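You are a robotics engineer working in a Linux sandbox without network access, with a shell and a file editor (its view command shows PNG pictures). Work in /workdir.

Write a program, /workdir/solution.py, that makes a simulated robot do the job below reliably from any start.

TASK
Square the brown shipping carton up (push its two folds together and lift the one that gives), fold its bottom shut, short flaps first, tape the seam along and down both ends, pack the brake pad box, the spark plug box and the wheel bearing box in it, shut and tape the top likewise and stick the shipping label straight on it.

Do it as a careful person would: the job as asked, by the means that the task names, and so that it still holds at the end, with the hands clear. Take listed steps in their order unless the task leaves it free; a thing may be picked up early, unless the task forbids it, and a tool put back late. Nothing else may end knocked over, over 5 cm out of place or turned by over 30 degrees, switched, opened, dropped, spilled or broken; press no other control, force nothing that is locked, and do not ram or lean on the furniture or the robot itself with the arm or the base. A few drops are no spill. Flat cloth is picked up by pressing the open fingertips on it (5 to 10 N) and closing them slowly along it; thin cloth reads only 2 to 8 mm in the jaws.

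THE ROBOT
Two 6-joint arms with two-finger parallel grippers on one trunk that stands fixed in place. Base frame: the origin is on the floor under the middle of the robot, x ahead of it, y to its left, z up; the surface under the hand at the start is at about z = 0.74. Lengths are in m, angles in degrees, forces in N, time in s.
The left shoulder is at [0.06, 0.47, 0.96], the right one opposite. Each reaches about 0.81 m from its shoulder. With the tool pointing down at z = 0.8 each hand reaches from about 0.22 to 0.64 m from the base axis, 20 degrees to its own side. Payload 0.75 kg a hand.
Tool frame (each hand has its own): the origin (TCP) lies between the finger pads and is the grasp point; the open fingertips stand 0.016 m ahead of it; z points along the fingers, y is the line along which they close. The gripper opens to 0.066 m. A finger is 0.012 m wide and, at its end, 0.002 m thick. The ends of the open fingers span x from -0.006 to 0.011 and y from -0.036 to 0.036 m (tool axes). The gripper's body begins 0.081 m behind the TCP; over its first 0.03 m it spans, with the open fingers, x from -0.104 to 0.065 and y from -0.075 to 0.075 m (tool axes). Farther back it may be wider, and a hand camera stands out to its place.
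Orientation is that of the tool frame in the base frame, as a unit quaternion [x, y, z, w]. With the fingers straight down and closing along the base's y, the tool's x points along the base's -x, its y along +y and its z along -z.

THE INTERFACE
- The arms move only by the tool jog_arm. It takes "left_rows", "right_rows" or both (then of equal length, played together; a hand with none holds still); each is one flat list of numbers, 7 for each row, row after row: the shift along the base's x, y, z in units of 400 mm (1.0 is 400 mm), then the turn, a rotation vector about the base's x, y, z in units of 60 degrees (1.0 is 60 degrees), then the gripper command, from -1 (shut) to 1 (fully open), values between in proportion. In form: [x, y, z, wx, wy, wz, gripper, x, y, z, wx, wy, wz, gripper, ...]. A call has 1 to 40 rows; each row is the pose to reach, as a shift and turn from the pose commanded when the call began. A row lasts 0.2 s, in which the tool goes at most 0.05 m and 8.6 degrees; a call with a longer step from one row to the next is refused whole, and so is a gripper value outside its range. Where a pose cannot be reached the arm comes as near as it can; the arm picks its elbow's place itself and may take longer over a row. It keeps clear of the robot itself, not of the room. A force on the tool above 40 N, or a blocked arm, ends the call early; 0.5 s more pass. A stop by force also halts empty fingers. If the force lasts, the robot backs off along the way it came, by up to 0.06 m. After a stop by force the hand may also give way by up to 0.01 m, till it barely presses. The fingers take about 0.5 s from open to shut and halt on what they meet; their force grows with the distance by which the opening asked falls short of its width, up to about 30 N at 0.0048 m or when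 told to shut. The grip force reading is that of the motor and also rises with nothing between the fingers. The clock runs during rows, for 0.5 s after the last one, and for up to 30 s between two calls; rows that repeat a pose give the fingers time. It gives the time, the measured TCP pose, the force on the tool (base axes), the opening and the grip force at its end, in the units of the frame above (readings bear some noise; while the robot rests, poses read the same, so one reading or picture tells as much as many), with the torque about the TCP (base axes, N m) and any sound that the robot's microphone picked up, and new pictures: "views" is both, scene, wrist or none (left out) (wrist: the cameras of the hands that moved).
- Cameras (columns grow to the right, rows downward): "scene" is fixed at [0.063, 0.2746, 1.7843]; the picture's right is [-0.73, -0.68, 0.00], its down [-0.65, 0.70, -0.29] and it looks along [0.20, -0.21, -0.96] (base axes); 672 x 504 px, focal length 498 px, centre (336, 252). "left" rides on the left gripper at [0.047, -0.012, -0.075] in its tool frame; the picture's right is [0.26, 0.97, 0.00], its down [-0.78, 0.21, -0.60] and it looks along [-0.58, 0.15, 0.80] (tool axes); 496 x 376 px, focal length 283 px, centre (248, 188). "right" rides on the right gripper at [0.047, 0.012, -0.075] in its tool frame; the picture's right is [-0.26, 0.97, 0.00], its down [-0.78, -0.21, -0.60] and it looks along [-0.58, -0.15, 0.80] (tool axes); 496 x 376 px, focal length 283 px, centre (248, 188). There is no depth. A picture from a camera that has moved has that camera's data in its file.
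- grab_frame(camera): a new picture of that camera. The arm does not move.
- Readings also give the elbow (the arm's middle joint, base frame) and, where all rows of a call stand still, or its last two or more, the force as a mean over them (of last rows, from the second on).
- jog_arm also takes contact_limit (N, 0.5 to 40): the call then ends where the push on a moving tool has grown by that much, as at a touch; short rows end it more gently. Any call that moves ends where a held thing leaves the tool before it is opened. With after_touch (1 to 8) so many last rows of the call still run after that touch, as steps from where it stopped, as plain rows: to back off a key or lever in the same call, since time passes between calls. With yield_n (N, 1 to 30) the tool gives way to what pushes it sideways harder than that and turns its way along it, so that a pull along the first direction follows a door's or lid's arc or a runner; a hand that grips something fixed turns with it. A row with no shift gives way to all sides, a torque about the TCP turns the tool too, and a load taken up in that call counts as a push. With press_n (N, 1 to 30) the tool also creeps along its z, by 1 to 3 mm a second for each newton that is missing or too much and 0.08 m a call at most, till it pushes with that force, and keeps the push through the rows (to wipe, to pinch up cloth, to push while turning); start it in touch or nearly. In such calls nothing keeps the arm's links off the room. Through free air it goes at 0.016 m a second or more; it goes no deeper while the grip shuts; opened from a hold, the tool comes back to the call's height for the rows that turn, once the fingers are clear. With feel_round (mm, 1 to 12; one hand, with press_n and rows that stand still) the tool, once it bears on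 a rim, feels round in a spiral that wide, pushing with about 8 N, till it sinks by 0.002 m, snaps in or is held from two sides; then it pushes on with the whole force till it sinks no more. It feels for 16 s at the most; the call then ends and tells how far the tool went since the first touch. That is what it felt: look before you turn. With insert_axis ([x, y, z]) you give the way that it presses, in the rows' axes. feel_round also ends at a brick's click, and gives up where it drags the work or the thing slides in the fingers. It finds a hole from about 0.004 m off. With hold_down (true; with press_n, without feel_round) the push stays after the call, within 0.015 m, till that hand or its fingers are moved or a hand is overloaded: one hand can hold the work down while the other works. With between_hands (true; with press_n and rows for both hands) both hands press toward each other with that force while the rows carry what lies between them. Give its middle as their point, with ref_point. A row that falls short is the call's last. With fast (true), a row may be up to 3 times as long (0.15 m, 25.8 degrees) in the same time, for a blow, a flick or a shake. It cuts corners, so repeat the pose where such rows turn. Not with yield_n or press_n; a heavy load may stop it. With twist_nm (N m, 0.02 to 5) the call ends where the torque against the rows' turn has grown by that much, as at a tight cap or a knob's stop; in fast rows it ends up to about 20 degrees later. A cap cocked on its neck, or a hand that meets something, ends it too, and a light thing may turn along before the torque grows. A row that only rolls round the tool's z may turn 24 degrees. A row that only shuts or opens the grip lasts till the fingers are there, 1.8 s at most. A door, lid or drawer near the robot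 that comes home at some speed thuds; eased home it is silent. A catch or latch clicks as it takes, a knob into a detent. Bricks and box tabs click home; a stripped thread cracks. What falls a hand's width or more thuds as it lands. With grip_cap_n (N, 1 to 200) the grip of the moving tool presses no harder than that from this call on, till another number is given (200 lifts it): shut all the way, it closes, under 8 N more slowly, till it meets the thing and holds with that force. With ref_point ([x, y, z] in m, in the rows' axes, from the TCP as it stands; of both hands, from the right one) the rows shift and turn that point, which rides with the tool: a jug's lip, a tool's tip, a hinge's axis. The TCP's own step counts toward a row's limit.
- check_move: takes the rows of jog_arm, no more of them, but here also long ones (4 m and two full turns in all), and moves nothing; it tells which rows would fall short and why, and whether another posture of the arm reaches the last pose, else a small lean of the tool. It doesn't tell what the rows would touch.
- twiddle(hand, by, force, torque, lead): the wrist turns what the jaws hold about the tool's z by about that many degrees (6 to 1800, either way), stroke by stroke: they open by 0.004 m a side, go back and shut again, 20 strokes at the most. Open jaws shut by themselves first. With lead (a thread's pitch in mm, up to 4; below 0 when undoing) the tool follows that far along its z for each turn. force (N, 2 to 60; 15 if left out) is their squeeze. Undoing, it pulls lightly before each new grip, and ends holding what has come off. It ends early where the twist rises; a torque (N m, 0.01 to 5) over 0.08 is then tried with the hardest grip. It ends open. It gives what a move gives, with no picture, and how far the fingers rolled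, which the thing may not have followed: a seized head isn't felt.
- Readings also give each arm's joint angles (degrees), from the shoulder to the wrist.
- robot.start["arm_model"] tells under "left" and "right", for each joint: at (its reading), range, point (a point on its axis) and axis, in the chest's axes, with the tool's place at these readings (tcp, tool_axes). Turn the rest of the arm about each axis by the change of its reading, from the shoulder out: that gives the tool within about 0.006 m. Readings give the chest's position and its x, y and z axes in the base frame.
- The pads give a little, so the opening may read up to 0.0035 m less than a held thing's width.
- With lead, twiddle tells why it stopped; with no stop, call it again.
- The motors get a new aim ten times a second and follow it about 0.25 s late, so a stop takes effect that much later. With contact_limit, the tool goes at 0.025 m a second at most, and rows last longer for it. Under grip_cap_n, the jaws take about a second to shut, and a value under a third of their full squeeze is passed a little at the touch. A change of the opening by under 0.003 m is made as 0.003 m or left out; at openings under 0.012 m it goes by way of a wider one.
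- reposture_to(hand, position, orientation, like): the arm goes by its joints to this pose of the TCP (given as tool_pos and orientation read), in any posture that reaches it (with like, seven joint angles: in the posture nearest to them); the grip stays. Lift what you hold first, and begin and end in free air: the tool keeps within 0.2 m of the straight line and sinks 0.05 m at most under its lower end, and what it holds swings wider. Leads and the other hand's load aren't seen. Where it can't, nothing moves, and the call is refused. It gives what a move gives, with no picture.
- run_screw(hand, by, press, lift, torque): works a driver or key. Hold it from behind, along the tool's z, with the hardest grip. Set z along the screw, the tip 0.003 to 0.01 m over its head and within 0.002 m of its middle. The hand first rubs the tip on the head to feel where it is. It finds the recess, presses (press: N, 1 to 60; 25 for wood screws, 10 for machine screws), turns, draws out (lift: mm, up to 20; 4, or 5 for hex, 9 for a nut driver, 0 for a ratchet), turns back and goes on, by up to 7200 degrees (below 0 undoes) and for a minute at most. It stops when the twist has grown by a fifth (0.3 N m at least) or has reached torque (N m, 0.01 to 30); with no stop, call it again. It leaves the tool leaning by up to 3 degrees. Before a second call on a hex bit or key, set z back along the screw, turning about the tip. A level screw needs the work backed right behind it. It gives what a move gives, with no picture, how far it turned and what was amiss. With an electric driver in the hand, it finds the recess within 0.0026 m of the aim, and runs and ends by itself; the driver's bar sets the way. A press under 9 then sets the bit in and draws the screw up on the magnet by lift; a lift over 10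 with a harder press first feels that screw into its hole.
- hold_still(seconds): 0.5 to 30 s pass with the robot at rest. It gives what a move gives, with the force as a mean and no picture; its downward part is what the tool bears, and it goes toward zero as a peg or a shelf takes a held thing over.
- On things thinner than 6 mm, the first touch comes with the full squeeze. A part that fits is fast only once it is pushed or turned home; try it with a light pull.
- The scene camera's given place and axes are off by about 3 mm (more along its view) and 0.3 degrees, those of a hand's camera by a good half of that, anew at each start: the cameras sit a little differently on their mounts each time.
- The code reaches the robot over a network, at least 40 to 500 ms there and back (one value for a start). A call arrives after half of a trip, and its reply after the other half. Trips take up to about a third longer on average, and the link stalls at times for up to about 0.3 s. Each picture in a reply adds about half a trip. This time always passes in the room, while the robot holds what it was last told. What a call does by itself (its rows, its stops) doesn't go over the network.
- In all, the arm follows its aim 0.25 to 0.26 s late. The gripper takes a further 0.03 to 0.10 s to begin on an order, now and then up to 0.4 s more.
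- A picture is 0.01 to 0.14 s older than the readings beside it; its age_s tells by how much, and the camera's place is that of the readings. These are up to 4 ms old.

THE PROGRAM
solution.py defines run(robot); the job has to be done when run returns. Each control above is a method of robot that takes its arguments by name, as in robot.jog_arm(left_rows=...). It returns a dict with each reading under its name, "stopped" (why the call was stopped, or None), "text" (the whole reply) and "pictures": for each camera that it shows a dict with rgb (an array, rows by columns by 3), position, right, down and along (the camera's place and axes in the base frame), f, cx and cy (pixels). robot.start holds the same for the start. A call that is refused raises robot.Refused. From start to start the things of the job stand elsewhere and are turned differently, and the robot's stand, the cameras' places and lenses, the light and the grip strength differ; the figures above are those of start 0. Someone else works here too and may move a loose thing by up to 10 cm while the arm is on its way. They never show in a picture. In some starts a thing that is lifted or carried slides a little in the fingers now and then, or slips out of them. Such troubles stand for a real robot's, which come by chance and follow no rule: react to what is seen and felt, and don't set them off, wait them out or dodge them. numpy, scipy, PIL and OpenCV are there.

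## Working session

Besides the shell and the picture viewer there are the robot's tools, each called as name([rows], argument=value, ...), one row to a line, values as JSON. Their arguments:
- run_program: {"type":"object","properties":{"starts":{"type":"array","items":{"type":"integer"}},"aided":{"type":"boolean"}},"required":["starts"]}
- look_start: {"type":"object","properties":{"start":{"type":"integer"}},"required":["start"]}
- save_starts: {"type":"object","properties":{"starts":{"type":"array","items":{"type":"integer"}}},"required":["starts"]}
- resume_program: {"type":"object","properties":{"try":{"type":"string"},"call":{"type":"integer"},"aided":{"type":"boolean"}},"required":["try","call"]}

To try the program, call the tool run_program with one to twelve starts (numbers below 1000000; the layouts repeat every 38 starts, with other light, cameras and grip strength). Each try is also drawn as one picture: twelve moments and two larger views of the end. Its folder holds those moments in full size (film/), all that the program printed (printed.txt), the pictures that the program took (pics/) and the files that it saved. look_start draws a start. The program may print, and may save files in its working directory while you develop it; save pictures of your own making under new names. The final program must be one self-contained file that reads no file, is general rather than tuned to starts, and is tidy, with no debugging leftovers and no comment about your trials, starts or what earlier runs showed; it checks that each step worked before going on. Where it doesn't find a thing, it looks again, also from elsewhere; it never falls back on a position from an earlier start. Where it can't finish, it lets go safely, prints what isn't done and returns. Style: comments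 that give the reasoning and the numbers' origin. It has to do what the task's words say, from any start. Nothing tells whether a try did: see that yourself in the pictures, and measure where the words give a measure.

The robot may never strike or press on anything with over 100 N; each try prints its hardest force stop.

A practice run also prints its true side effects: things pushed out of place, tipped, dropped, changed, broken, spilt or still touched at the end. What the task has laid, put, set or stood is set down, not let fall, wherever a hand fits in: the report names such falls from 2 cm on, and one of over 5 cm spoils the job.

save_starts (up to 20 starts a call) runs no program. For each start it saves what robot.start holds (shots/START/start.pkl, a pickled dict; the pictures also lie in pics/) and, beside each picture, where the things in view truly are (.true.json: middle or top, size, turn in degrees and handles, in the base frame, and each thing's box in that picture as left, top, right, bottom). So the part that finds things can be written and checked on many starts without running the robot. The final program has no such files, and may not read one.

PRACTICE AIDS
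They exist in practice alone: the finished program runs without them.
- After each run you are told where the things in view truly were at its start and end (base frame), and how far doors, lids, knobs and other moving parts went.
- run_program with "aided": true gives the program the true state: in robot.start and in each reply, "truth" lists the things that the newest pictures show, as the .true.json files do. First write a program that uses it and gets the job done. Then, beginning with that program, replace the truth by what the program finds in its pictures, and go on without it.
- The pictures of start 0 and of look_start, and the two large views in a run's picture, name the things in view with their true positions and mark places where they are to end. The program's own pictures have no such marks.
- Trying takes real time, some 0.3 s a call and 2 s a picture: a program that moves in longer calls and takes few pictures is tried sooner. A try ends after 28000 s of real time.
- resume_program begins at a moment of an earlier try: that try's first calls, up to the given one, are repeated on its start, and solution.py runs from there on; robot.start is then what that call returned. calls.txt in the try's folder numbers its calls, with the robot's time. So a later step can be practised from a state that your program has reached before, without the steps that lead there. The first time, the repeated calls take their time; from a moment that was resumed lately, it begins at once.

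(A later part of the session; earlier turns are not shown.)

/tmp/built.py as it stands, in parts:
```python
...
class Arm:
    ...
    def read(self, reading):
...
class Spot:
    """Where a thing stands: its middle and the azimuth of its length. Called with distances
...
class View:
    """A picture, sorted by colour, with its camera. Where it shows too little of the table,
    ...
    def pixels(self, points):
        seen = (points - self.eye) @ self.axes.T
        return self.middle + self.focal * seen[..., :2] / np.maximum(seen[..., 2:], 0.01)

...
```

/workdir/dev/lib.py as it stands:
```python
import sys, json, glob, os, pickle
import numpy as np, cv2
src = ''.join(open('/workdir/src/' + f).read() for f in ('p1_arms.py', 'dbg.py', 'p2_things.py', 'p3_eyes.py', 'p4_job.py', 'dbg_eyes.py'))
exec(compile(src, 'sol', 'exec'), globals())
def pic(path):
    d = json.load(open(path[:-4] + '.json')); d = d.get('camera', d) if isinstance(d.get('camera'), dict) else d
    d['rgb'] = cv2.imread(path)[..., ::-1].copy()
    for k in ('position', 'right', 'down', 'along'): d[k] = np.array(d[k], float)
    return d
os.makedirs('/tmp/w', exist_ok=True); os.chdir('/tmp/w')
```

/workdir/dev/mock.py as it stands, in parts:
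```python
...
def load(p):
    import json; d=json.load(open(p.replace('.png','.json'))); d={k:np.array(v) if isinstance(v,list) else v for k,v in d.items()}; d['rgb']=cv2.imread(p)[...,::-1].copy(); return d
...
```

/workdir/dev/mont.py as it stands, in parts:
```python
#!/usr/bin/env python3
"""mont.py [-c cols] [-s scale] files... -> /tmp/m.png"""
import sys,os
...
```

run_program(starts=[1,2,3,5,6,8,13,35], aided=true)

```text
start 1: the program ran to its end; ended at 1897 s after 818 calls; force stops 0; side effects: none; picture: runs/101_start1/film.png
truly, at the start (base frame, m): brown shipping carton middle [0.358, 0.055, 0.742], turned -90.0 degrees; brake pad box middle [0.321, 0.306, 0.755], turned 114.0 degrees; brown shipping carton inside top [0.313, 0.055, 0.828], turned -90.0 degrees; spark plug box middle [0.223, 0.28, 0.752], turned -94.0 degrees; wheel bearing box middle [0.223, -0.34, 0.752], turned -84.0 degrees; shipping label middle [0.443, 0.305, 0.815], turned -90.0 degrees; brown shipping carton back wall middle [0.358, -0.115, 0.752], turned to 178.0 degrees (shut 90.0, open 0.0); brown shipping carton back bottom flap middle [0.264, -0.115, 0.752], turned to 0.0 degrees (shut 90.0, open 0.0); label feeder middle [0.469, 0.305, 0.777], turned -90.0 degrees; brown shipping carton back top flap middle [0.452, -0.115, 0.752], turned to 0.0 degrees (shut 90.0, open 0.0); brown shipping carton left wall middle [0.358, 0.09, 0.749], turned to 2.0 degrees (shut 90.0, open 0.0); brown shipping carton front bottom flap middle [0.264, 0.055, 0.742], turned to 0.0 degrees (shut 90.0, open 0.0); brown shipping carton front top flap middle [0.452, 0.055, 0.742], turned to 0.0 degrees (shut 90.0, open 0.0); brown shipping carton left bottom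 flap middle [0.268, 0.09, 0.749], turned to 0.0 degrees (shut 90.0, open 0.0); brown shipping carton left top flap middle [0.448, 0.09, 0.749], turned to 0.0 degrees (shut 90.0, open 0.0); red tape gun middle [0.382, -0.381, 0.769], turned 10.0 degrees
truly, at the end (base frame, m): shipping label middle [0.443, 0.305, 0.815], turned -90.0 degrees; red tape gun middle [0.408, -0.382, 0.769], turned 14.0 degrees
truly, parts that move: brown shipping carton back wall turns from 90 (shut) to 0 (open) degrees: 178 at the start, 45 to 178 on the way, 92.2 at the end; brown shipping carton back bottom flap turns from 90 (shut) to 0 (open) degrees: 0 at the start, -4.1 to 90.3 on the way, 90 at the end; brown shipping carton back top flap turns from 90 (shut) to 0 (open) degrees: 0 at the start, -2.7 to 90.4 on the way, 90.4 at the end; brown shipping carton left wall turns from 90 (shut) to 0 (open) degrees: 2 at the start, 2 to 135 on the way, 87.8 at the end; brown shipping carton front bottom flap turns from 90 (shut) to 0 (open) degrees: 0 at the start, -7.5 to 90.5 on the way, 90 at the end; brown shipping carton front top flap turns from 90 (shut) to 0 (open) degrees: 0 at the start, -1.7 to 90.4 on the way, 90.2 at the end; brown shipping carton left bottom flap turns from 90 (shut) to 0 (open) degrees: 0 at the start, 0 to 156.1 on the way, 89.7 at the end; brown shipping carton left top flap turns from 90 (shut) to 0 (open) degrees: 0 at the start, -0.8 to 153 on the way, 93.4 at the end

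start 2: the program ran to its end; ended at 1329 s after 641 calls; force stops 0; side effects: none; picture: runs/101_start2/film.png
truly, at the start (base frame, m): brown shipping carton middle [0.414, 0.14, 0.742], turned -73.0 degrees; brake pad box middle [0.331, 0.478, 0.755], turned 15.0 degrees; brown shipping carton inside top [0.371, 0.127, 0.828], turned -73.0 degrees; spark plug box middle [0.379, 0.335, 0.752], turned -84.0 degrees; wheel bearing box middle [0.352, -0.208, 0.752], turned -86.0 degrees; shipping label middle [0.582, 0.318, 0.815], turned -74.0 degrees; brown shipping carton back bottom flap middle [0.374, -0.05, 0.752], turned to 0.0 degrees (shut 90.0, open 0.0); brown shipping carton front bottom flap middle [0.324, 0.112, 0.742], turned to 0.0 degrees (shut 90.0, open 0.0); brown shipping carton left bottom flap middle [0.318, 0.147, 0.749], turned to 0.0 degrees (shut 90.0, open 0.0); brown shipping carton back wall middle [0.464, -0.023, 0.752], turned to 178.0 degrees (shut 90.0, open 0.0); brown shipping carton left wall middle [0.404, 0.173, 0.749], turned to 2.0 degrees (shut 90.0, open 0.0); brown shipping carton left top flap middle [0.49, 0.2, 0.749], turned to 0.0 degrees (shut 90.0, open 0.0); brown shipping carton back top flap middle [0.554, 0.005, 0.752], turned to 0.0 degrees (shut 90.0, open 0.0); label feeder middle [0.607, 0.325, 0.777], turned -74.0 degrees; brown shipping carton front top flap middle [0.504, 0.167, 0.742], turned to 0.0 degrees (shut 90.0, open 0.0); red tape gun middle [0.433, -0.31, 0.769], turned 10.0 degrees
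truly, at the end (base frame, m): brown shipping carton middle [0.34, -0.045, 0.792], turned 142.0 degrees; brown shipping carton inside top [0.394, 0.023, 0.748], turned 142.0 degrees; wheel bearing box middle [0.412, 0.059, 0.782], turned -124.0 degrees; shipping label middle [0.582, 0.318, 0.815], turned -74.0 degrees
truly, parts that move: brown shipping carton back bottom flap turns from 90 (shut) to 0 (open) degrees: 0 at the start, -1.6 to 90.4 on the way, 90 at the end; brown shipping carton front bottom flap turns from 90 (shut) to 0 (open) degrees: 0 at the start, -2.9 to 90.4 on the way, 90 at the end; brown shipping carton left bottom flap turns from 90 (shut) to 0 (open) degrees: 0 at the start, 0 to 149.3 on the way, 89.7 at the end; brown shipping carton back wall turns from 90 (shut) to 0 (open) degrees: 178 at the start, 45 to 178 on the way, 89.7 at the end; brown shipping carton left wall turns from 90 (shut) to 0 (open) degrees: 2 at the start, 2 to 135 on the way, 90.4 at the end; brown shipping carton left top flap turns from 90 (shut) to 0 (open) degrees: 0 at the start, 0 to 154.6 on the way, 94.2 at the end; brown shipping carton back top flap turns from 90 (shut) to 0 (open) degrees: 0 at the start, -4.7 to 90.5 on the way, 53.5 at the end; brown shipping carton front top flap turns from 90 (shut) to 0 (open) degrees: 0 at the start, -4.6 to 90.4 on the way, 53.4 at the end

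start 3: the program ran to its end; ended at 172 s after 64 calls; force stops 4, the hardest at 49 N; side effects: none; picture: runs/101_start3/film.png
truly, at the start (base frame, m): brake pad box middle [0.388, 0.351, 0.755], turned -105.0 degrees; brown shipping carton inside top [0.301, 0.112, 0.828], turned -74.0 degrees; spark plug box middle [0.284, 0.379, 0.752], turned -124.0 degrees; wheel bearing box middle [0.393, -0.192, 0.752], turned -75.0 degrees; shipping label middle [0.483, 0.412, 0.815], turned -86.0 degrees; label feeder middle [0.509, 0.414, 0.777], turned -86.0 degrees; brown shipping carton back bottom flap middle [0.301, -0.065, 0.752], turned to 0.0 degrees (shut 90.0, open 0.0); brown shipping carton back wall middle [0.391, -0.039, 0.752], turned to 178.0 degrees (shut 90.0, open 0.0); brown shipping carton left top flap middle [0.42, 0.183, 0.749], turned to 0.0 degrees (shut 90.0, open 0.0); brown shipping carton front bottom flap middle [0.253, 0.098, 0.742], turned to 0.0 degrees (shut 90.0, open 0.0); brown shipping carton left bottom flap middle [0.247, 0.133, 0.749], turned to 0.0 degrees (shut 90.0, open 0.0); brown shipping carton left wall middle [0.334, 0.158, 0.749], turned to 2.0 degrees (shut 90.0, open 0.0); brown shipping carton front top flap middle [0.434, 0.151, 0.742], turned to 0.0 degrees (shut 90.0, open 0.0); brown shipping carton back top flap middle [0.481, -0.012, 0.752], turned to 0.0 degrees (shut 90.0, open 0.0)
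truly, at the end (base frame, m): brake pad box middle [0.388, 0.351, 0.755], turned -105.0 degrees; brown shipping carton inside top [0.282, 0.133, 0.828], turned -88.0 degrees; spark plug box middle [0.284, 0.379, 0.752], turned -124.0 degrees; wheel bearing box middle [0.393, -0.192, 0.752], turned -75.0 degrees; shipping label middle [0.483, 0.412, 0.815], turned -86.0 degrees; label feeder middle [0.509, 0.414, 0.777], turned -86.0 degrees
truly, parts that move: brown shipping carton back bottom flap turns from 90 (shut) to 0 (open) degrees: 0 at the start, 0 to 0 on the way, 0 at the end; brown shipping carton back wall turns from 90 (shut) to 0 (open) degrees: 178 at the start, 178 to 178 on the way, 178 at the end; brown shipping carton left top flap turns from 90 (shut) to 0 (open) degrees: 0 at the start, 0 to 0 on the way, 0 at the end; brown shipping carton front bottom flap turns from 90 (shut) to 0 (open) degrees: 0 at the start, 0 to 0 on the way, 0 at the end; brown shipping carton left bottom flap turns from 90 (shut) to 0 (open) degrees: 0 at the start, 0 to 0 on the way, 0 at the end; brown shipping carton left wall turns from 90 (shut) to 0 (open) degrees: 2 at the start, 2 to 2 on the way, 2 at the end; brown shipping carton front top flap turns from 90 (shut) to 0 (open) degrees: 0 at the start, 0 to 0 on the way, 0 at the end; brown shipping carton back top flap turns from 90 (shut) to 0 (open) degrees: 0 at the start, 0 to 0 on the way, 0 at the end

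start 5: the program ran to its end; ended at 760 s after 298 calls; force stops 0; side effects: none; picture: runs/101_start5/film.png
truly, at the start (base frame, m): brown shipping carton middle [0.406, 0.017, 0.742], turned -79.0 degrees; brake pad box middle [0.388, 0.237, 0.755], turned -174.0 degrees; brown shipping carton inside top [0.362, 0.008, 0.828], turned -79.0 degrees; spark plug box middle [0.445, 0.405, 0.752], turned -175.0 degrees; wheel bearing box middle [0.268, -0.285, 0.752], turned -103.0 degrees; shipping label middle [0.564, 0.279, 0.815], turned -98.0 degrees; brown shipping carton back bottom flap middle [0.346, -0.168, 0.752], turned to 0.0 degrees (shut 90.0, open 0.0); brown shipping carton front bottom flap middle [0.314, -0.001, 0.742], turned to 0.0 degrees (shut 90.0, open 0.0); brown shipping carton back wall middle [0.438, -0.15, 0.752], turned to 178.0 degrees (shut 90.0, open 0.0); brown shipping carton left bottom flap middle [0.311, 0.034, 0.749], turned to 0.0 degrees (shut 90.0, open 0.0); brown shipping carton left wall middle [0.399, 0.051, 0.749], turned to 2.0 degrees (shut 90.0, open 0.0); brown shipping carton back top flap middle [0.53, -0.132, 0.752], turned to 0.0 degrees (shut 90.0, open 0.0); brown shipping carton front top flap middle [0.498, 0.035, 0.742], turned to 0.0 degrees (shut 90.0, open 0.0); label feeder middle [0.59, 0.276, 0.777], turned -98.0 degrees; brown shipping carton left top flap middle [0.488, 0.068, 0.749], turned to 0.0 degrees (shut 90.0, open 0.0); red tape gun middle [0.412, -0.431, 0.769], turned 19.0 degrees
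truly, at the end (base frame, m): brown shipping carton middle [0.297, 0.059, 0.876], turned -33.0 degrees; brake pad box middle [0.398, 0.251, 0.755], turned 174.0 degrees; brown shipping carton inside top [0.345, 0.131, 0.921], turned -33.0 degrees; spark plug box middle [0.445, 0.405, 0.752], turned -175.0 degrees; wheel bearing box middle [0.268, -0.285, 0.752], turned -103.0 degrees; shipping label middle [0.564, 0.279, 0.815], turned -98.0 degrees; red tape gun middle [0.408, -0.444, 0.769], turned 17.0 degrees; brown shipping carton left wall middle [0.245, 0.197, 0.876], turned to 88.0 degrees (shut 90.0, open 0.0); brown shipping carton left bottom flap middle [0.281, 0.172, 0.923], turned to 90.9 degrees (shut 90.0, open 0.0)
truly, parts that move: brown shipping carton back bottom flap turns from 90 (shut) to 0 (open) degrees: 0 at the start, -5.2 to 90.4 on the way, 53.4 at the end; brown shipping carton front bottom flap turns from 90 (shut) to 0 (open) degrees: 0 at the start, -6.1 to 88.6 on the way, 46.5 at the end; brown shipping carton back wall turns from 90 (shut) to 0 (open) degrees: 178 at the start, 45 to 178 on the way, 92 at the end; brown shipping carton left bottom flap turns from 90 (shut) to 0 (open) degrees: 0 at the start, 0 to 149.9 on the way, 90.9 at the end; brown shipping carton left wall turns from 90 (shut) to 0 (open) degrees: 2 at the start, 2 to 135 on the way, 88 at the end; brown shipping carton back top flap turns from 90 (shut) to 0 (open) degrees: 0 at the start, 0 to 2.5 on the way, 1.1 at the end; brown shipping carton front top flap turns from 90 (shut) to 0 (open) degrees: 0 at the start, 0 to 3.6 on the way, 0.2 at the end; brown shipping carton left top flap turns from 90 (shut) to 0 (open) degrees: 0 at the start, 0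 to 3 on the way, 1.3 at the end

start 6: the program ran to its end; ended at 1624 s after 821 calls; force stops 0; side effects: none; picture: runs/101_start6/film.png
truly, at the start (base frame, m): brown shipping carton middle [0.431, 0.153, 0.742], turned -81.0 degrees; brake pad box middle [0.403, 0.4, 0.755], turned -114.0 degrees; brown shipping carton inside top [0.387, 0.146, 0.828], turned -81.0 degrees; spark plug box middle [0.28, 0.401, 0.752], turned -78.0 degrees; wheel bearing box middle [0.276, -0.197, 0.752], turned -74.0 degrees; shipping label middle [0.559, 0.395, 0.815], turned -121.0 degrees; brown shipping carton back bottom flap middle [0.365, -0.029, 0.752], turned to 0.0 degrees (shut 90.0, open 0.0); brown shipping carton front bottom flap middle [0.339, 0.139, 0.742], turned to 0.0 degrees (shut 90.0, open 0.0); brown shipping carton left bottom flap middle [0.337, 0.174, 0.749], turned to 0.0 degrees (shut 90.0, open 0.0); brown shipping carton back wall middle [0.458, -0.015, 0.752], turned to 178.0 degrees (shut 90.0, open 0.0); brown shipping carton left wall middle [0.426, 0.188, 0.749], turned to 2.0 degrees (shut 90.0, open 0.0); brown shipping carton back top flap middle [0.55, 0.0, 0.752], turned to 0.0 degrees (shut 90.0, open 0.0); brown shipping carton front top flap middle [0.524, 0.168, 0.742], turned to 0.0 degrees (shut 90.0, open 0.0); brown shipping carton left top flap middle [0.515, 0.202, 0.749], turned to 0.0 degrees (shut 90.0, open 0.0); label feeder middle [0.581, 0.382, 0.777], turned -121.0 degrees; red tape gun middle [0.433, -0.255, 0.769], turned 12.0 degrees
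truly, at the end (base frame, m): brown shipping carton middle [0.34, -0.083, 0.792], turned 161.0 degrees; shipping label middle [0.372, 0.045, 0.845], turned -110.0 degrees
truly, parts that move: brown shipping carton back bottom flap turns from 90 (shut) to 0 (open) degrees: 0 at the start, -1.8 to 90.4 on the way, 90 at the end; brown shipping carton front bottom flap turns from 90 (shut) to 0 (open) degrees: 0 at the start, -2 to 90.4 on the way, 90 at the end; brown shipping carton left bottom flap turns from 90 (shut) to 0 (open) degrees: 0 at the start, 0 to 154 on the way, 89.7 at the end; brown shipping carton back wall turns from 90 (shut) to 0 (open) degrees: 178 at the start, 45 to 178 on the way, 92.1 at the end; brown shipping carton left wall turns from 90 (shut) to 0 (open) degrees: 2 at the start, 2 to 135 on the way, 87.9 at the end; brown shipping carton back top flap turns from 90 (shut) to 0 (open) degrees: 0 at the start, -1.4 to 90.4 on the way, 90.3 at the end; brown shipping carton front top flap turns from 90 (shut) to 0 (open) degrees: 0 at the start, -0.2 to 90.4 on the way, 90.3 at the end; brown shipping carton left top flap turns from 90 (shut) to 0 (open) degrees: 0 at the start, 0 to 153.9 on the way, 93.9 at the end

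start 8: the program ran to its end; ended at 680 s after 290 calls; force stops 0; side effects: none; picture: runs/101_start8/film.png
truly, at the start (base frame, m): brown shipping carton middle [0.458, 0.105, 0.742], turned -90.0 degrees; brake pad box middle [0.38, 0.299, 0.755], turned 151.0 degrees; brown shipping carton inside top [0.413, 0.105, 0.828], turned -90.0 degrees; spark plug box middle [0.537, 0.257, 0.752], turned 174.0 degrees; wheel bearing box middle [0.323, -0.29, 0.752], turned -84.0 degrees; shipping label middle [0.543, 0.355, 0.815], turned -90.0 degrees; brown shipping carton back bottom flap middle [0.364, -0.065, 0.752], turned to 0.0 degrees (shut 90.0, open 0.0); brown shipping carton front bottom flap middle [0.364, 0.105, 0.742], turned to 0.0 degrees (shut 90.0, open 0.0); brown shipping carton back wall middle [0.458, -0.065, 0.752], turned to 178.0 degrees (shut 90.0, open 0.0); brown shipping carton left bottom flap middle [0.368, 0.14, 0.749], turned to 0.0 degrees (shut 90.0, open 0.0); label feeder middle [0.569, 0.355, 0.777], turned -90.0 degrees; brown shipping carton left wall middle [0.458, 0.14, 0.749], turned to 2.0 degrees (shut 90.0, open 0.0); brown shipping carton back top flap middle [0.552, -0.065, 0.752], turned to 0.0 degrees (shut 90.0, open 0.0); brown shipping carton front top flap middle [0.552, 0.105, 0.742], turned to 0.0 degrees (shut 90.0, open 0.0); brown shipping carton left top flap middle [0.548, 0.14, 0.749], turned to 0.0 degrees (shut 90.0, open 0.0); red tape gun middle [0.482, -0.331, 0.769], turned 10.0 degrees
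truly, at the end (base frame, m): brown shipping carton middle [0.409, -0.019, 0.876], turned -58.0 degrees; brake pad box middle [0.38, 0.299, 0.755], turned 151.0 degrees; brown shipping carton inside top [0.482, 0.028, 0.921], turned -58.0 degrees; spark plug box middle [0.537, 0.257, 0.752], turned 174.0 degrees; wheel bearing box middle [0.323, -0.29, 0.752], turned -84.0 degrees; shipping label middle [0.543, 0.355, 0.815], turned -90.0 degrees
truly, parts that move: brown shipping carton back bottom flap turns from 90 (shut) to 0 (open) degrees: 0 at the start, -3 to 67.7 on the way, 38.8 at the end; brown shipping carton front bottom flap turns from 90 (shut) to 0 (open) degrees: 0 at the start, -4.6 to 57.5 on the way, 32.4 at the end; brown shipping carton back wall turns from 90 (shut) to 0 (open) degrees: 178 at the start, 45 to 178 on the way, 89 at the end; brown shipping carton left bottom flap turns from 90 (shut) to 0 (open) degrees: 0 at the start, 0 to 151.4 on the way, 91.9 at the end; brown shipping carton left wall turns from 90 (shut) to 0 (open) degrees: 2 at the start, 2 to 135 on the way, 91 at the end; brown shipping carton back top flap turns from 90 (shut) to 0 (open) degrees: 0 at the start, 0 to 8.2 on the way, 1.1 at the end; brown shipping carton front top flap turns from 90 (shut) to 0 (open) degrees: 0 at the start, -6.3 to 6.5 on the way, 1.2 at the end; brown shipping carton left top flap turns from 90 (shut) to 0 (open) degrees: 0 at the start, 0 to 0 on the way, -0 at the end

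start 13: the program ran to its end; ended at 1238 s after 652 calls; force stops 0; side effects: none; picture: runs/101_start13/film.png
truly, at the start (base frame, m): brake pad box middle [0.311, 0.379, 0.755], turned -103.0 degrees; brown shipping carton inside top [0.398, 0.189, 0.828], turned -111.0 degrees; spark plug box middle [0.422, 0.384, 0.752], turned -55.0 degrees; wheel bearing box middle [0.338, -0.188, 0.752], turned -70.0 degrees; shipping label middle [0.536, 0.42, 0.815], turned -80.0 degrees; brown shipping carton back bottom flap middle [0.291, 0.048, 0.752], turned to 0.0 degrees (shut 90.0, open 0.0); brown shipping carton back wall middle [0.379, 0.014, 0.752], turned to 178.0 degrees (shut 90.0, open 0.0); brown shipping carton back top flap middle [0.466, -0.02, 0.752], turned to 0.0 degrees (shut 90.0, open 0.0); label feeder middle [0.562, 0.425, 0.777], turned -80.0 degrees; brown shipping carton left bottom flap middle [0.369, 0.238, 0.749], turned to 0.0 degrees (shut 90.0, open 0.0); brown shipping carton front bottom flap middle [0.352, 0.206, 0.742], turned to 0.0 degrees (shut 90.0, open 0.0); brown shipping carton left wall middle [0.452, 0.205, 0.749], turned to 2.0 degrees (shut 90.0, open 0.0); brown shipping carton front top flap middle [0.527, 0.139, 0.742], turned to 0.0 degrees (shut 90.0, open 0.0); brown shipping carton left top flap middle [0.536, 0.173, 0.749], turned to 0.0 degrees (shut 90.0, open 0.0); leaflet middle [0.687, 0.041, 0.873], turned -96.0 degrees
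truly, at the end (base frame, m): brown shipping carton middle [0.327, -0.081, 0.792], turned 160.0 degrees; shipping label middle [0.375, 0.043, 0.845], turned -110.0 degrees
truly, parts that move: brown shipping carton back bottom flap turns from 90 (shut) to 0 (open) degrees: 0 at the start, -1.5 to 90.4 on the way, 90 at the end; brown shipping carton back wall turns from 90 (shut) to 0 (open) degrees: 178 at the start, 45 to 178 on the way, 92.3 at the end; brown shipping carton back top flap turns from 90 (shut) to 0 (open) degrees: 0 at the start, -3.2 to 90.4 on the way, 90.3 at the end; brown shipping carton left bottom flap turns from 90 (shut) to 0 (open) degrees: 0 at the start, 0 to 156 on the way, 89.7 at the end; brown shipping carton front bottom flap turns from 90 (shut) to 0 (open) degrees: 0 at the start, -2.4 to 90.5 on the way, 90 at the end; brown shipping carton left wall turns from 90 (shut) to 0 (open) degrees: 2 at the start, 2 to 135 on the way, 87.7 at the end; brown shipping carton front top flap turns from 90 (shut) to 0 (open) degrees: 0 at the start, -1.2 to 90.5 on the way, 90.4 at the end; brown shipping carton left top flap turns from 90 (shut) to 0 (open) degrees: 0 at the start, -0.4 to 156.6 on the way, 95.6 at the end

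start 35: the program ran to its end; ended at 1237 s after 604 calls; force stops 0; side effects: none; picture: runs/101_start35/film.png
truly, at the start (base frame, m): brake pad box middle [0.393, 0.245, 0.755], turned -7.0 degrees; brown shipping carton inside top [0.325, 0.044, 0.828], turned -90.0 degrees; spark plug box middle [0.374, 0.333, 0.752], turned 21.0 degrees; wheel bearing box middle [0.319, -0.288, 0.752], turned -70.0 degrees; shipping label middle [0.629, 0.292, 0.815], turned -60.0 degrees; brown shipping carton back bottom flap middle [0.274, -0.125, 0.752], turned to 0.0 degrees (shut 90.0, open 0.0); brown shipping carton back wall middle [0.368, -0.126, 0.752], turned to 178.0 degrees (shut 90.0, open 0.0); brown shipping carton front bottom flap middle [0.276, 0.044, 0.742], turned to 0.0 degrees (shut 90.0, open 0.0); brown shipping carton left bottom flap middle [0.28, 0.08, 0.749], turned to 0.0 degrees (shut 90.0, open 0.0); brown shipping carton left wall middle [0.37, 0.079, 0.749], turned to 2.0 degrees (shut 90.0, open 0.0); brown shipping carton back top flap middle [0.462, -0.127, 0.752], turned to 0.0 degrees (shut 90.0, open 0.0); label feeder middle [0.652, 0.305, 0.777], turned -60.0 degrees; brown shipping carton front top flap middle [0.463, 0.043, 0.742], turned to 0.0 degrees (shut 90.0, open 0.0); brown shipping carton left top flap middle [0.46, 0.078, 0.749], turned to 0.0 degrees (shut 90.0, open 0.0)
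truly, at the end (base frame, m): shipping label middle [0.382, 0.045, 0.845], turned -113.0 degrees
truly, parts that move: brown shipping carton back bottom flap turns from 90 (shut) to 0 (open) degrees: 0 at the start, -1.8 to 90.4 on the way, 90 at the end; brown shipping carton back wall turns from 90 (shut) to 0 (open) degrees: 178 at the start, 45 to 178 on the way, 92.1 at the end; brown shipping carton front bottom flap turns from 90 (shut) to 0 (open) degrees: 0 at the start, -2.9 to 90.5 on the way, 90 at the end; brown shipping carton left bottom flap turns from 90 (shut) to 0 (open) degrees: 0 at the start, 0 to 158.3 on the way, 90 at the end; brown shipping carton left wall turns from 90 (shut) to 0 (open) degrees: 2 at the start, 2 to 135 on the way, 87.9 at the end; brown shipping carton back top flap turns from 90 (shut) to 0 (open) degrees: 0 at the start, -0.6 to 90.4 on the way, 90.4 at the end; brown shipping carton front top flap turns from 90 (shut) to 0 (open) degrees: 0 at the start, -1.1 to 90.4 on the way, 90.3 at the end; brown shipping carton left top flap turns from 90 (shut) to 0 (open) degrees: 0 at the start, 0 to 155 on the way, 94.6 at the end
```

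```bash
cd /workdir; dev/s.py 101
```

```text
## 1: SQ slide 20.9 68.5 97.6 92.6 arc -10 arc -11 86.5 UP R(left hand out of r)+ TURN bS(95 92) bL(53 53 95 92)
 bT R(right hand out of ) sight(122 32 34) sight(111 -7 38) far-3(-3,-59) far-5(-3,-61) far-6(-2,-56) far-8(-3,-54)r v-6rr v-17 v-16s [!the roller has left the seam.] sight(121 31 37) sight(113 1 36) far-3(-2,-50) far-5(-2,-45)r v-1rrr v-10rrr v-7rr back(-145 -14 17) rol [-159 -15 16] 0.82 back(-144 13 18) rol [-158 13 18] 0.79 n3(11,-29,23.3)r n4(10,-26,23.3) n5(10,-25,23.3) n5(9,-33,23.7) n5(9,-38,23.7) n5(9,-45,23.7)r n5(9,-55,23.7) k54 k46s laid47
 FLIP R(left hand out of r)+ SET P1 slide box in0.91 in0.91 P2 slide box in0.75 in0.75 P3 in0.75 in0.75
 tS(90 90 93 90 94) tL(90 52 90 52 90 93 94)
 tT sight(123 24 38) sight(122 15 45) sight(136 37 38) sight(122 53 46) [!the gun does not sit in the hand as it should.] R(right hand out of )++++ R(right hand out of ) [!right hand out of reach, approached as far as the arm can: r] R(right hand out of )++++ R(right hand out of )++ [!right hand out of reach, approached as far as the arm can: r] R(stopped in row 4 r) [!stopped in row 4 (right hand): the held thing left the tool;] R(right hand out of )++ sight(115 22 38) sight(125 21 38) sight(136 38 40) sight(133 46 25) [!the gun does not sit in the hand as it should.] R(right hand out of )++ sight(118 26 36) sight(121 10 43) far-3(7,-49) far-5(11,-40)r v1srrr v4rrr v6rr back(-159 -12 21) rol [-159 -9 23] 0.92 back(-153 12 14) rol [-160 10 14] 0.82 n3(10,-23,22.6) n4(13,-27,22.9)r n5(13,-27,22.9) n5(14,-31,22.9) n5(15,-36,22.9) n5(14,-42,22.9) n5(13,-50,22.9) n5(16,-59,22.9) n5(15,-68,22.9)sr laid16 [!the tape does not reach down the near end.] R(right hand out of )
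 Not done: tape the top; stick the label 
## 2: SQ slide 20.3 71.7 97.8 95.0 arc -6 arc -7 arc -11 85.9 UP TURN bS(99 100) bL(53 53 91 94)
 bT R(right hand out of )++ sight(90 1 40) [!the seam is not where it should be.] R(right hand out of ) sight(92 14 35) sight(57 -17 46) sight(57 -15 46) sight(58 -13 47) far-3(-7,-50)r v-6rrr v-3rrrr v-1r back(-153 -17 5) rol [-160 -24 4] 0.87 back(-160 20 17) rol [-160 16 16] 0.95 n3(14,-17,21.6) n4(14,-17,21.6) n5(15,-20,21.8)r n5(16,-29,21.8) n5(15,-33,21.8) n5(17,-38,21.8) n5(17,-47,21.8)r n5(17,-54,21.8) k54 k46s laid40
 FLIP R(right hand out of ) SET P1 in0.85 in0.85 P2 in0.77 in0.77 P3 in0.7 in0.7
 tS(90 90 94 90 91) tL(90 54 90 53 94 90 91)
 tT sight(90 19 37) [!the seam is not where it should be.] sight(88 5 39) [!the seam is not where it should be.] sight(92 -35 43) [!the seam is not where it should be.] R(right hand out of ) sight(89 -3 41) [!the seam is not where it should be.]
 Not done: tape the top; stick the label 
## 3: SQ slide R(stopped in row 8 l) [!stopped in row 8 (left hand): the force on the tool passed i] R(stopped in row 7 l) [!stopped in row 7 (left hand): the force on the tool passed i] R(stopped in row 8 l) [!stopped in row 8 (left hand): the force on the tool passed i] R(stopped in row 7 l) [!stopped in row 7 (left hand): the force on the tool passed i]
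 Not done: square the carton up; stand it
## 5: SQ slide 22.0 71.8 94.0 94.3 arc -7 80.9 UP TURN bS(98 98) bL(53 52 91 94)
 bT R(right hand out of ) sight(103 -28 54) [!the seam is not where it should be.] R(right hand out of )+ sight(96 -24 54) [!the seam is not where it should be.] R(right hand out of ) sight(96 -23 54) [!the seam is not where it should be.] R(right hand out of ) sight(99 -13 49) [!the seam is not where it should be.]
 Not done: tape the bottom; turn the cart
## 6: SQ slide 21.2 74.0 101.5 96.7 arc -5 arc -6 arc -7 arc -13 93.9 UP TURN bS(94 92) bL(53 50 94 92)
 bT sight(126 28 39) sight(126 -2 20) far-3(0,-53) far-5(-1,-52)r v-6rr v-3rrrr v1rr back(-158 11 13) rol [-162 15 15] 0.82 back(-155 13 12) rol [-160 13 15] 0.83 n3(5,-20,22.0) n4(6,-18,22.0) n5(4,-19,22.0)r n5(0,-32,22.1)r n5(-4,-41,22.3)r n5(-4,-54,22.3) n5(-4,-61,22.5) n5(-3,-64,22.5) n5(-4,-70,22.5) n5(-3,-81,22.5) k54 k46 k38 k30 laid27 [!the tape does not reach down the near end.] sight(121 18 43) [!the seam is not where it should be.] bared 9 sight(127 27 42) [!the seam is not where it should be.] bared 12 sight(125 27 41) sight(109 -3 26) far-3(-7,-50)r v-12rrr v-4rrr v-3r back(-157 -23 14) rol [-160 -23 15] 0.89 back(-159 11 13) rol [-159 11 16] 0.86 n3(5,-22,22.0) n4(5,-22,22.0) n5(3,-23,22.1)r n5(2,-28,22.1) n5(-1,-35,22.3) n5(-3,-43,22.3)r n5(-4,-53,22.5) n5(-5,-62,22.5) n5(-5,-70,22.7) n5(-5,-78,22.7) k54 k46 k38 k30 laid34
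 FLIP SET P1 in0.78 in0.78 P2 in0.78 in0.78 P3 in0.75 in0.75
 tS(90 90 94 90 93) tL(90 53 90 53 94 90 93)
 tT sight(131 15 41) sight(129 -2 34) far-3(-4,-52) far-5(0,-48) far-6(1,-48)r v-11rrr v-8rrrr v-6r back(-165 -24 11) rol [-161 -19 14] 0.96 back(-162 6 11) rol [-160 8 11] 0.95 n3(4,-14,21.8) n4(2,-16,22.0) n5(3,-18,22.0)r n5(2,-21,22.0)r n5(0,-30,22.0) n5(0,-38,22.1) n5(-3,-48,22.1)r n5(-3,-56,22.1)sr laid41
 LAB label [-7 46 0.] -1.5 1.0
 All done.
## 8: SQ slide 21.5 69.8 94.1 92.6 arc -6 arc -10 86.3 UP R(left hand out of r) TURN bS(100 101) bL(39 32 92 94)
 bT [!a hand does not get to its place.] sight(110 -18 34) [!the seam is not where it should be.] sight(108 -24 34) [!the seam is not where it should be.] sight(105 -25 32) [!the seam is not where it should be.]
 Not done: tape the bottom; turn the cart
## 13: SQ slide slide 19.7 70.6 99.8 95.6 arc -11 arc -10 89.0 UP R(left hand out of r) TURN bS(95 95) bL(53 53 95 94)
 bT bared 11 sight(103 27 37) sight(124 1 35) far-3(-5,-62) far-5(-6,-63) far-6(-3,-59) far-8(-2,-51)r v-3rrr v2rrr v10rr back(-158 -8 8) rol [-160 -8 8] 0.87 back(-162 14 12) rol [-160 12 15] 0.86 n3(11,-17,21.6) n4(12,-19,21.9) n5(15,-20,21.9)r n5(13,-30,21.9) n5(14,-37,22.1) n5(14,-43,22.1)r n5(13,-49,22.1) n5(14,-57,22.1) n5(16,-65,22.1) n5(16,-73,22.1) k54 k46 k38 k30 laid34 R(right hand out of )
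 FLIP R(right hand out of )++ SET P1 in0.97 in0.97 P2 slide box in0.82 in0.82 P3 in0.74 in0.74
 tS(90 90 96 90 94) tL(90 53 90 53 90 96 94)
 tT bared 11 sight(103 23 35) sight(130 -1 35) far-3(-2,-51) far-5(1,-50)r v-3rrr v0rrrr v3r back(-156 -4 5) rol [-160 -3 5] 0.86 back(-159 14 14) rol [-161 12 12] 0.84 n3(9,-13,21.6) n4(10,-14,21.9) n5(11,-15,22.1)r n5(11,-21,22.1)r n5(10,-27,22.1) n5(10,-36,22.1) n5(10,-43,22.1)r n5(10,-51,22.1) k54sr laid42 R(right hand out of )++
 LAB label [ 3 47 0.] 0.4 1.0
 All done.
## 35: SQ slide slide box slide box 2.1 69.2 93.2 93.2 arc -5 arc -12 85.2 UP TURN bS(104 104) bL(49 54 97 96)
 bT sight(114 -36 39) sight(96 0 38) far-3(-9,-49)r v-4rrr v-1rrr v6r back(-153 1 15) rol [-159 3 18] 0.76 back(-155 10 13) rol [-160 11 17] 0.75 n3(5,-21,21.7)r n4(6,-13,21.7) n5(6,-12,21.7) n5(7,-20,22.0)r n5(4,-29,22.0) n5(6,-38,22.0) n5(6,-46,22.0)r n5(4,-53,22.0) k54 k46 k38s laid41
 FLIP SET P1 in0.94 in0.94 P2 in0.75 in0.75 P3 in0.78 in0.78
 tS(90 90 95 90 96) tL(90 50 90 53 90 95 96)
 tT sight(115 -35 37) sight(107 1 37) far-3(-2,-52) far-5(-1,-52)r v-2rrr v6rrr v11r back(-159 -4 17) rol [-161 -6 18] 0.75 back(-159 13 13) rol [-159 10 13] 0.74 n3(8,-15,21.7) n4(8,-17,22.0)r n5(7,-18,22.0) n5(8,-20,22.0) n5(5,-27,22.0)r n5(6,-34,22.0) n5(6,-46,22.0)r n5(6,-52,22.0) k54sr laid41
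 LAB label [ 2 51 0.] 0.2 1.0
 All done.
```

```bash
cd /workdir
cut -c1-200 runs/101_start3/printed.txt | sed -n 2,22p | grep -v "^SEE \(gun\|lab\|bra\|spa\|whe\)"; echo; awk '/turn it/,/tape the bottom/' runs/101_start8/printed.txt | cut -c1-215 | sed 's/  */ /g'
```

```text
SEE lying (0.3495,0.1233,-73.7) 0.96  corner 6.5 true None
goal (0.3245,0.1353,-90.0)
bared 0
SEE lying (0.3321,0.1332,-88.1) 0.91  corner 9.0 true None
bared 0
REMARK 58.7 ['stopped in row 8 (left hand): the force on the tool passed its limit at 47 N (the readings are from after the stop); the commanded pose is now the measured one']
Trying to square the carton up: stopped in row 8 (left hand): the force on the tool passed its limit at 47 N (the readings are from after the stop); the commanded pose is now the measured one.
-- trouble   l lag [0 0 0] F [-2  0  1] at [0.329 0.27  0.746] q [-17  24 137 -81  32  59]  r lag [0 0 0] F [0 1 4] at [ 0.342 -0.145  0.753] q [ 42  29 113  29  30  16]
  t 58.7 ang 2.0 None yaw None tilt None {} [('brake', [0.388, 0.351, 0.755], -105.0, 0), ('spark', [0.284, 0.379, 0.752], -124.0, 0), ('wheel', [0.393, -0.192, 0.752], -75.0, 0), ('shipp', [0.483, 0.
SEE lying (0.3323,0.1332,-88.0) 0.91  corner 8.4 true None
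bared 0

===== turn it 153.9
SEE carton (0.3526,-0.0280,-82.3) 0.86 corner 79.0 true None {}
bared 0
SEE carton (0.3406,0.0031,-20.7) 0.78 corner 80.2 true None {}
===== fold the bottom's short flaps 187.4
SEE carton (0.3407,0.0033,-20.7) 0.76 corner 80.4 true None {}
bared 0
-- plough l lag [-1 0 -7] F [-5 8 2] at [0.226 0.046 0.984] q [ -69 34 53 0 110 -139] r lag [ 0 -4 -8] F [9 6 8] at [ 0.456 -0.038 0.985] q [ 50 35 51 -7 76 -17]
 t 209.8 ang 82.2 [0.303, -0.071, 0.876] yaw -21.0 tilt 90 {'back bot': -3, 'front bot': -3, 'left bot': 34, 'right bot': 36} 
-- shut l lag [9 0 0] F [-3 -4 5] at [0.259 0.031 0.958] q [ -73 27 70 17 86 -141] r lag [-11 4 -6] F [ 0 -4 3] at [ 0.424 -0.028 0.964] q [ 45 40 46 16 85 -26]
 t 213.3 ang 84.3 [0.302, -0.076, 0.876] yaw -21.0 tilt 90 {'back bot': -3, 'front bot': -4, 'front top': 4, 'left bot': 50, 'right bot': 45} 
-- deep l lag [-1 0 -5] F [3 5 6] at [0.256 0.036 0.881] q [ -70 34 73 10 82 -142] r lag [-3 3 -1] F [-4 4 3] at [ 0.429 -0.032 0.877] q [ 47 40 63 7 66 -24]
 t 216.9 ang 86.2 [0.305, -0.083, 0.876] yaw -21.0 tilt 90 {'front bot': -5, 'front top': 6, 'left bot': 151, 'right bot': 153} 
-- short done l lag [0 0 0] F [-1 7 -4] at [0.276 0.028 1.054] q [ -73 27 53 21 99 -137] r lag [0 0 0] F [7 8 2] at [ 0.406 -0.018 1.047] q [ 45 38 36 21 93 -22]
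 t 235.9 ang 87.7 [0.303, -0.085, 0.876] yaw -21.0 tilt 90 {'left bot': 100, 'right bot': 101} 
===== fold the bottom's long flaps 235.9
SEE carton (0.3312,-0.0090,-20.9) 0.81 corner 87.1 true None {}
bared 0
-- 55 l lag [6 1 5] F [-1 7 2] at [0.34 0.02 0.966] q [-53 10 105 -32 25 43] r lag [0 1 3] F [ -3 -10 3] at [ 0.319 -0.041 0.967] q [ 55 5 112 28 22 -36]
 t 264.4 ang 87.7 [0.305, -0.079, 0.876] yaw -21.0 tilt 90 {'back bot': 66, 'back top': 7, 'front bot': 51, 'left bot': 95, 'right bot': 94} 
-- 90 l lag [ 5 4 -22] F [-13 20 26] at [0.337 0.007 0.958] q [-54 11 110 -60 16 70] r lag [ -7 -1 -26] F [ -6 -16 27] at [ 0.33 -0.027 0.962] q [ 54 7 115 65 12 -74]
 t 268.0 ang 87.8 [0.313, -0.067, 0.876] yaw -22.0 tilt 90 {'back bot': 67, 'back top': 8, 'front bot': 57, 'front top': -6, 'left bot': 92, 'right bot': 94} 
-- long done l lag [0 0 0] F [ 0 0 -3] at [0.359 0.063 1.051] q [-47 1 100 -27 40 39] r lag [0 0 0] F [ 0 0 -3] at [ 0.304 -0.08 1.052] q [ 53 -8 110 19 36 -28]
 t 287.4 ang 87.7 [0.318, -0.047, 0.876] yaw -23.0 tilt 90 {'back bot': 39, 'front bot': 32, 'left bot': 92, 'right bot': 94} 
===== tape the bottom 287.4
```

```bash
cd /workdir; for s in 2 5 6 13 35 1; do echo "# $s"; grep "^seam" runs/101_start$s/printed.txt | head -8 | sed 's/\. / /g; s/  */ /g; s/seam //' | tr '\n' ';'; echo; done
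```

```text
# 2
[-20 -25 -11.] [-17.8 -2.8 32.2] [0.16 0.05] 11.3;[ 5 15 -0.] [-17.8 4.3 11.2] [0.16 0 ] 5.9;[ -4 -12 -1.] [-0.1 -3.1 -4.9] [0.19 0.41] 2.2;[ -4 -12 -1.] [-0.1 -3.1 -4.9] [0.19 0.42] 2.2;[ -4 -12 -1.] [-0.1 -3.1 -4.9] [0.19 0.42] 2.2;[ -4 -12 -1.] [-0.1 -3.1 -4.9] [0.19 0.42] 2.2;[-12 -16 -0.] [-0.5 -1.5 -2.1] [0.1 0.06 0.04] 2.7;[-12 -16 1.] [-0.8 -1.7 -2.5] [0.09 0.04 0.03] 3.0;
# 5
[-5 -7 -3.] [1.6 6.4 9.9] [0.04 0.03] 3.4;[ 2 10 -1.] [ 1.2 7.1 -0.2] [0.04 0 ] 2.2;[ 5 10 -1.] [3.6 5.8 6.8] [0.03 0.02] 2.8;[ 5 12 -2.] [ 2.5 6.1 -5.3] [0.03 0 ] 2.8;[ 1 6 -1.] [ 4.7 5 17.3] [0.04 0.02] 4.8;[ 5 11 -2.] [ 3.1 6 -3.1] [0.04 0 ] 2.5;[11 22 -2.] [ 0.9 7.4 -3.9] [0.03 0.03] 3.9;[ 5 13 -2.] [ 0.7 7.4 -4.9] [0.03 0 ] 2.9;
# 6
[ 7 12 0.] [-0 -1.1 -1.2] [0.22 0.48] 1.8;[ 7 12 0.] [-0 -1.1 -1.2] [0.23 0.48] 1.8;[0 3 4.] [ 3 0.9 -2.6] [0.1 0.09 0.05] 2.3;[0 3 4.] [ 3 0.9 -2.6] [0.1 0.08 0.05] 2.3;[ 9 17 -0.] [ 0.9 -1.3 -3.7] [0.19 0.04] 2.6;[25 -1 10.] [3.6 1.8 2 ] [0.19 0.04 0.01] 7.7;[ 1 -0 1.] [ -0.5 -0.6 -16.5] [0.18 0.04] 4.2;[22 0 9.] [4 0.9 1.6] [0.18 0.04 0.01] 6.4;
# 13
[ 4 10 0.] [-0.3 1.2 0.8] [0.23 0.49] 1.4;[ 4 10 0.] [-0.3 1.2 0.8] [0.22 0.49] 1.4;[ 7 -0 4.] [ 1.5 1.2 -1.3] [0.1 0.08 0.05] 2.0;[6 2 3.] [ 1 1.7 -0.4] [0.1 0.09 0.05] 1.4;[3 9 0.] [1.8 0.6 0.8] [0.22 0.49] 1.3;[3 9 0.] [1.7 0.6 0.6] [0.22 0.49] 1.3;[2 9 0.] [-3 2.6 -0.5] [0.11 0.09 0.06] 1.6;[2 9 0.] [-3 2.6 -0.5] [0.1 0.09 0.06] 1.6;
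# 35
[4 8 0.] [-1.4 1.8 1.1] [0.16 0.47] 1.3;[4 8 0.] [-1.4 1.8 1.1] [0.16 0.47] 1.3;[ 2 -3 5.] [ 1.1 5.6 -2.6] [0.09 0.06 0.04] 2.4;[ 2 -0 4.] [ 0.7 5.7 -1.7] [0.09 0.06 0.05] 2.2;[2 5 0.] [0.5 0.4 1.7] [0.12 0.49] 0.8;[2 5 0.] [0.5 0.4 1.7] [0.12 0.49] 0.8;[0 5 4.] [-4.8 6.1 -0.8] [0.1 0.07 0.04] 2.7;[0 5 3.] [-4.7 6.5 -0.5] [0.1 0.08 0.04] 2.4;
# 1
[ 7 17 0.] [ 1 -0.2 -0.4] [0.22 0.49] 2.3;[ 7 17 0.] [ 1 -0.2 -0.6] [0.22 0.49] 2.4;[ 7 17 -0.] [ 2.3 -0.4 -0.5] [0.2 0.49] 2.5;[ 7 17 -0.] [ 2.3 -0.4 -0.5] [0.2 0.49] 2.5;[5 3 5.] [ 1 3.2 -3.6] [0.09 0.07 0.04] 2.5;[4 5 3.] [ 0.9 3.4 -2.9] [0.09 0.08 0.03] 1.9;[ 4 10 -0.] [ 7.5 -1.3 -0 ] [0.18 0.49] 2.4;[ 4 11 -0.] [ 7.4 -1.3 -0.2] [0.17 0.49] 2.4;
```

```bash
cd /workdir; cat > /tmp/a.py <<'EOF'
exec(open('/workdir/dev/lib.py').read())
ims=[]
for st,idx in ((2,0),(2,4),(2,5),(5,0),(5,2),(8,0),(6,2),(13,0)):
    D=[d for d in pickle.load(open(f'/workdir/runs/101_start{st}/data.pkl','rb')) if 'picture' in d and d['ahead']>0]
    d=D[idx]; v=View(d['picture']); c=Spot(d['carton'][:2],d['carton'][2]); im=np.ascontiguousarray(d['picture']['rgb'][...,::-1])
    for a,b in ((c(-0.05,0,d['top']),c(0.05,0,d['top'])),(c(0.122,-0.055,d['top']),c(0.122,0.055,d['top']))):
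        cv2.line(im,tuple(np.int32(v.pixels(a))),tuple(np.int32(v.pixels(b))),(255,255,0),1)
    cv2.putText(im,f'{st}:{idx}',(5,25),0,0.9,(255,255,255),2); ims.append(cv2.resize(im,None,fx=0.7,fy=0.7,interpolation=cv2.INTER_AREA))
cv2.imwrite('/tmp/m.png',np.vstack([np.hstack(ims[:4]),np.hstack(ims[4:])]))
EOF
python /tmp/a.py
```

```text
(no output)
```

View /tmp/m.png

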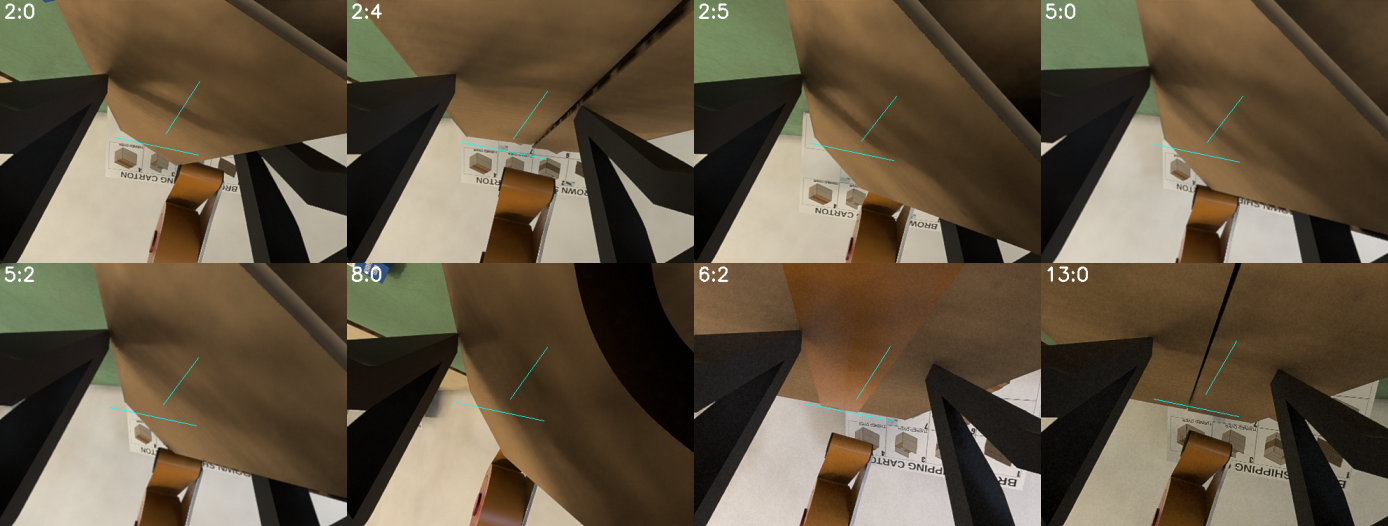

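```bash
cd /workdir; for s in 1 2 3 5 6 8 13 35; do echo -n "$s: "; grep "^SEE \(brake\|wheel\|label\|carton\)" runs/101_start$s/printed.txt | grep err | head -5 | sed -E 's/SEE (...).* err ([^ ]+ [^ ]+) .*/\1 \2;/' | tr '\n' ' '; echo; done; ls runs/101_start8/pics/*.png | wc -l; ls runs/101_start8/pics | head -4; grep -n "grab" runs/101_start8/calls.txt | sed -n 20,34p | cut -c1-70 | tr '\n' ';'
```

```text
1: lab 6 2; bra 6 3; whe 5 2; bra 6 3; bra 6 3; 
2: lab -4 0; bra -4 -0; whe 0 -3; bra -4 -1; whe 0 -4; 
3: lab 6 -1; bra 8 -2; whe 11 -3; lab 5 -1; bra 7 -1; 
5: lab 3 -3; bra 2 -2; whe -0 -6; 
6: lab 8 9; bra 8 9; whe 4 3; bra 8 9; whe 5 3; 
8: lab -6 -6; bra -3 -6; whe -5 -6; 
13: lab 6 -2; bra 6 -2; whe 7 -4; bra 6 -1; whe 8 -5; 
35: lab 0 -2; bra 1 -1; whe -1 -4; bra 1 -1; whe -1 -4; 
61
000_left.json
000_left.png
000_right.json
000_right.png
72:72 161.5 s grab_frame;83:83 187.6 s grab_frame;84:84 189.2 s grab_frame;87:87 201.3 s grab_frame;93:93 210.0 s grab_frame;95:95 213.5 s grab_frame;97:97 217.1 s grab_frame;101:101 236.1 s grab_frame;104:104 246.8 s grab_frame;106:106 253.9 s grab_frame;115:115 264.6 s grab_frame;119:119 268.2 s grab_frame;123:123 287.6 s grab_frame;125:125 294.6 s grab_frame;126:126 296.3 s grab_frame;
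```

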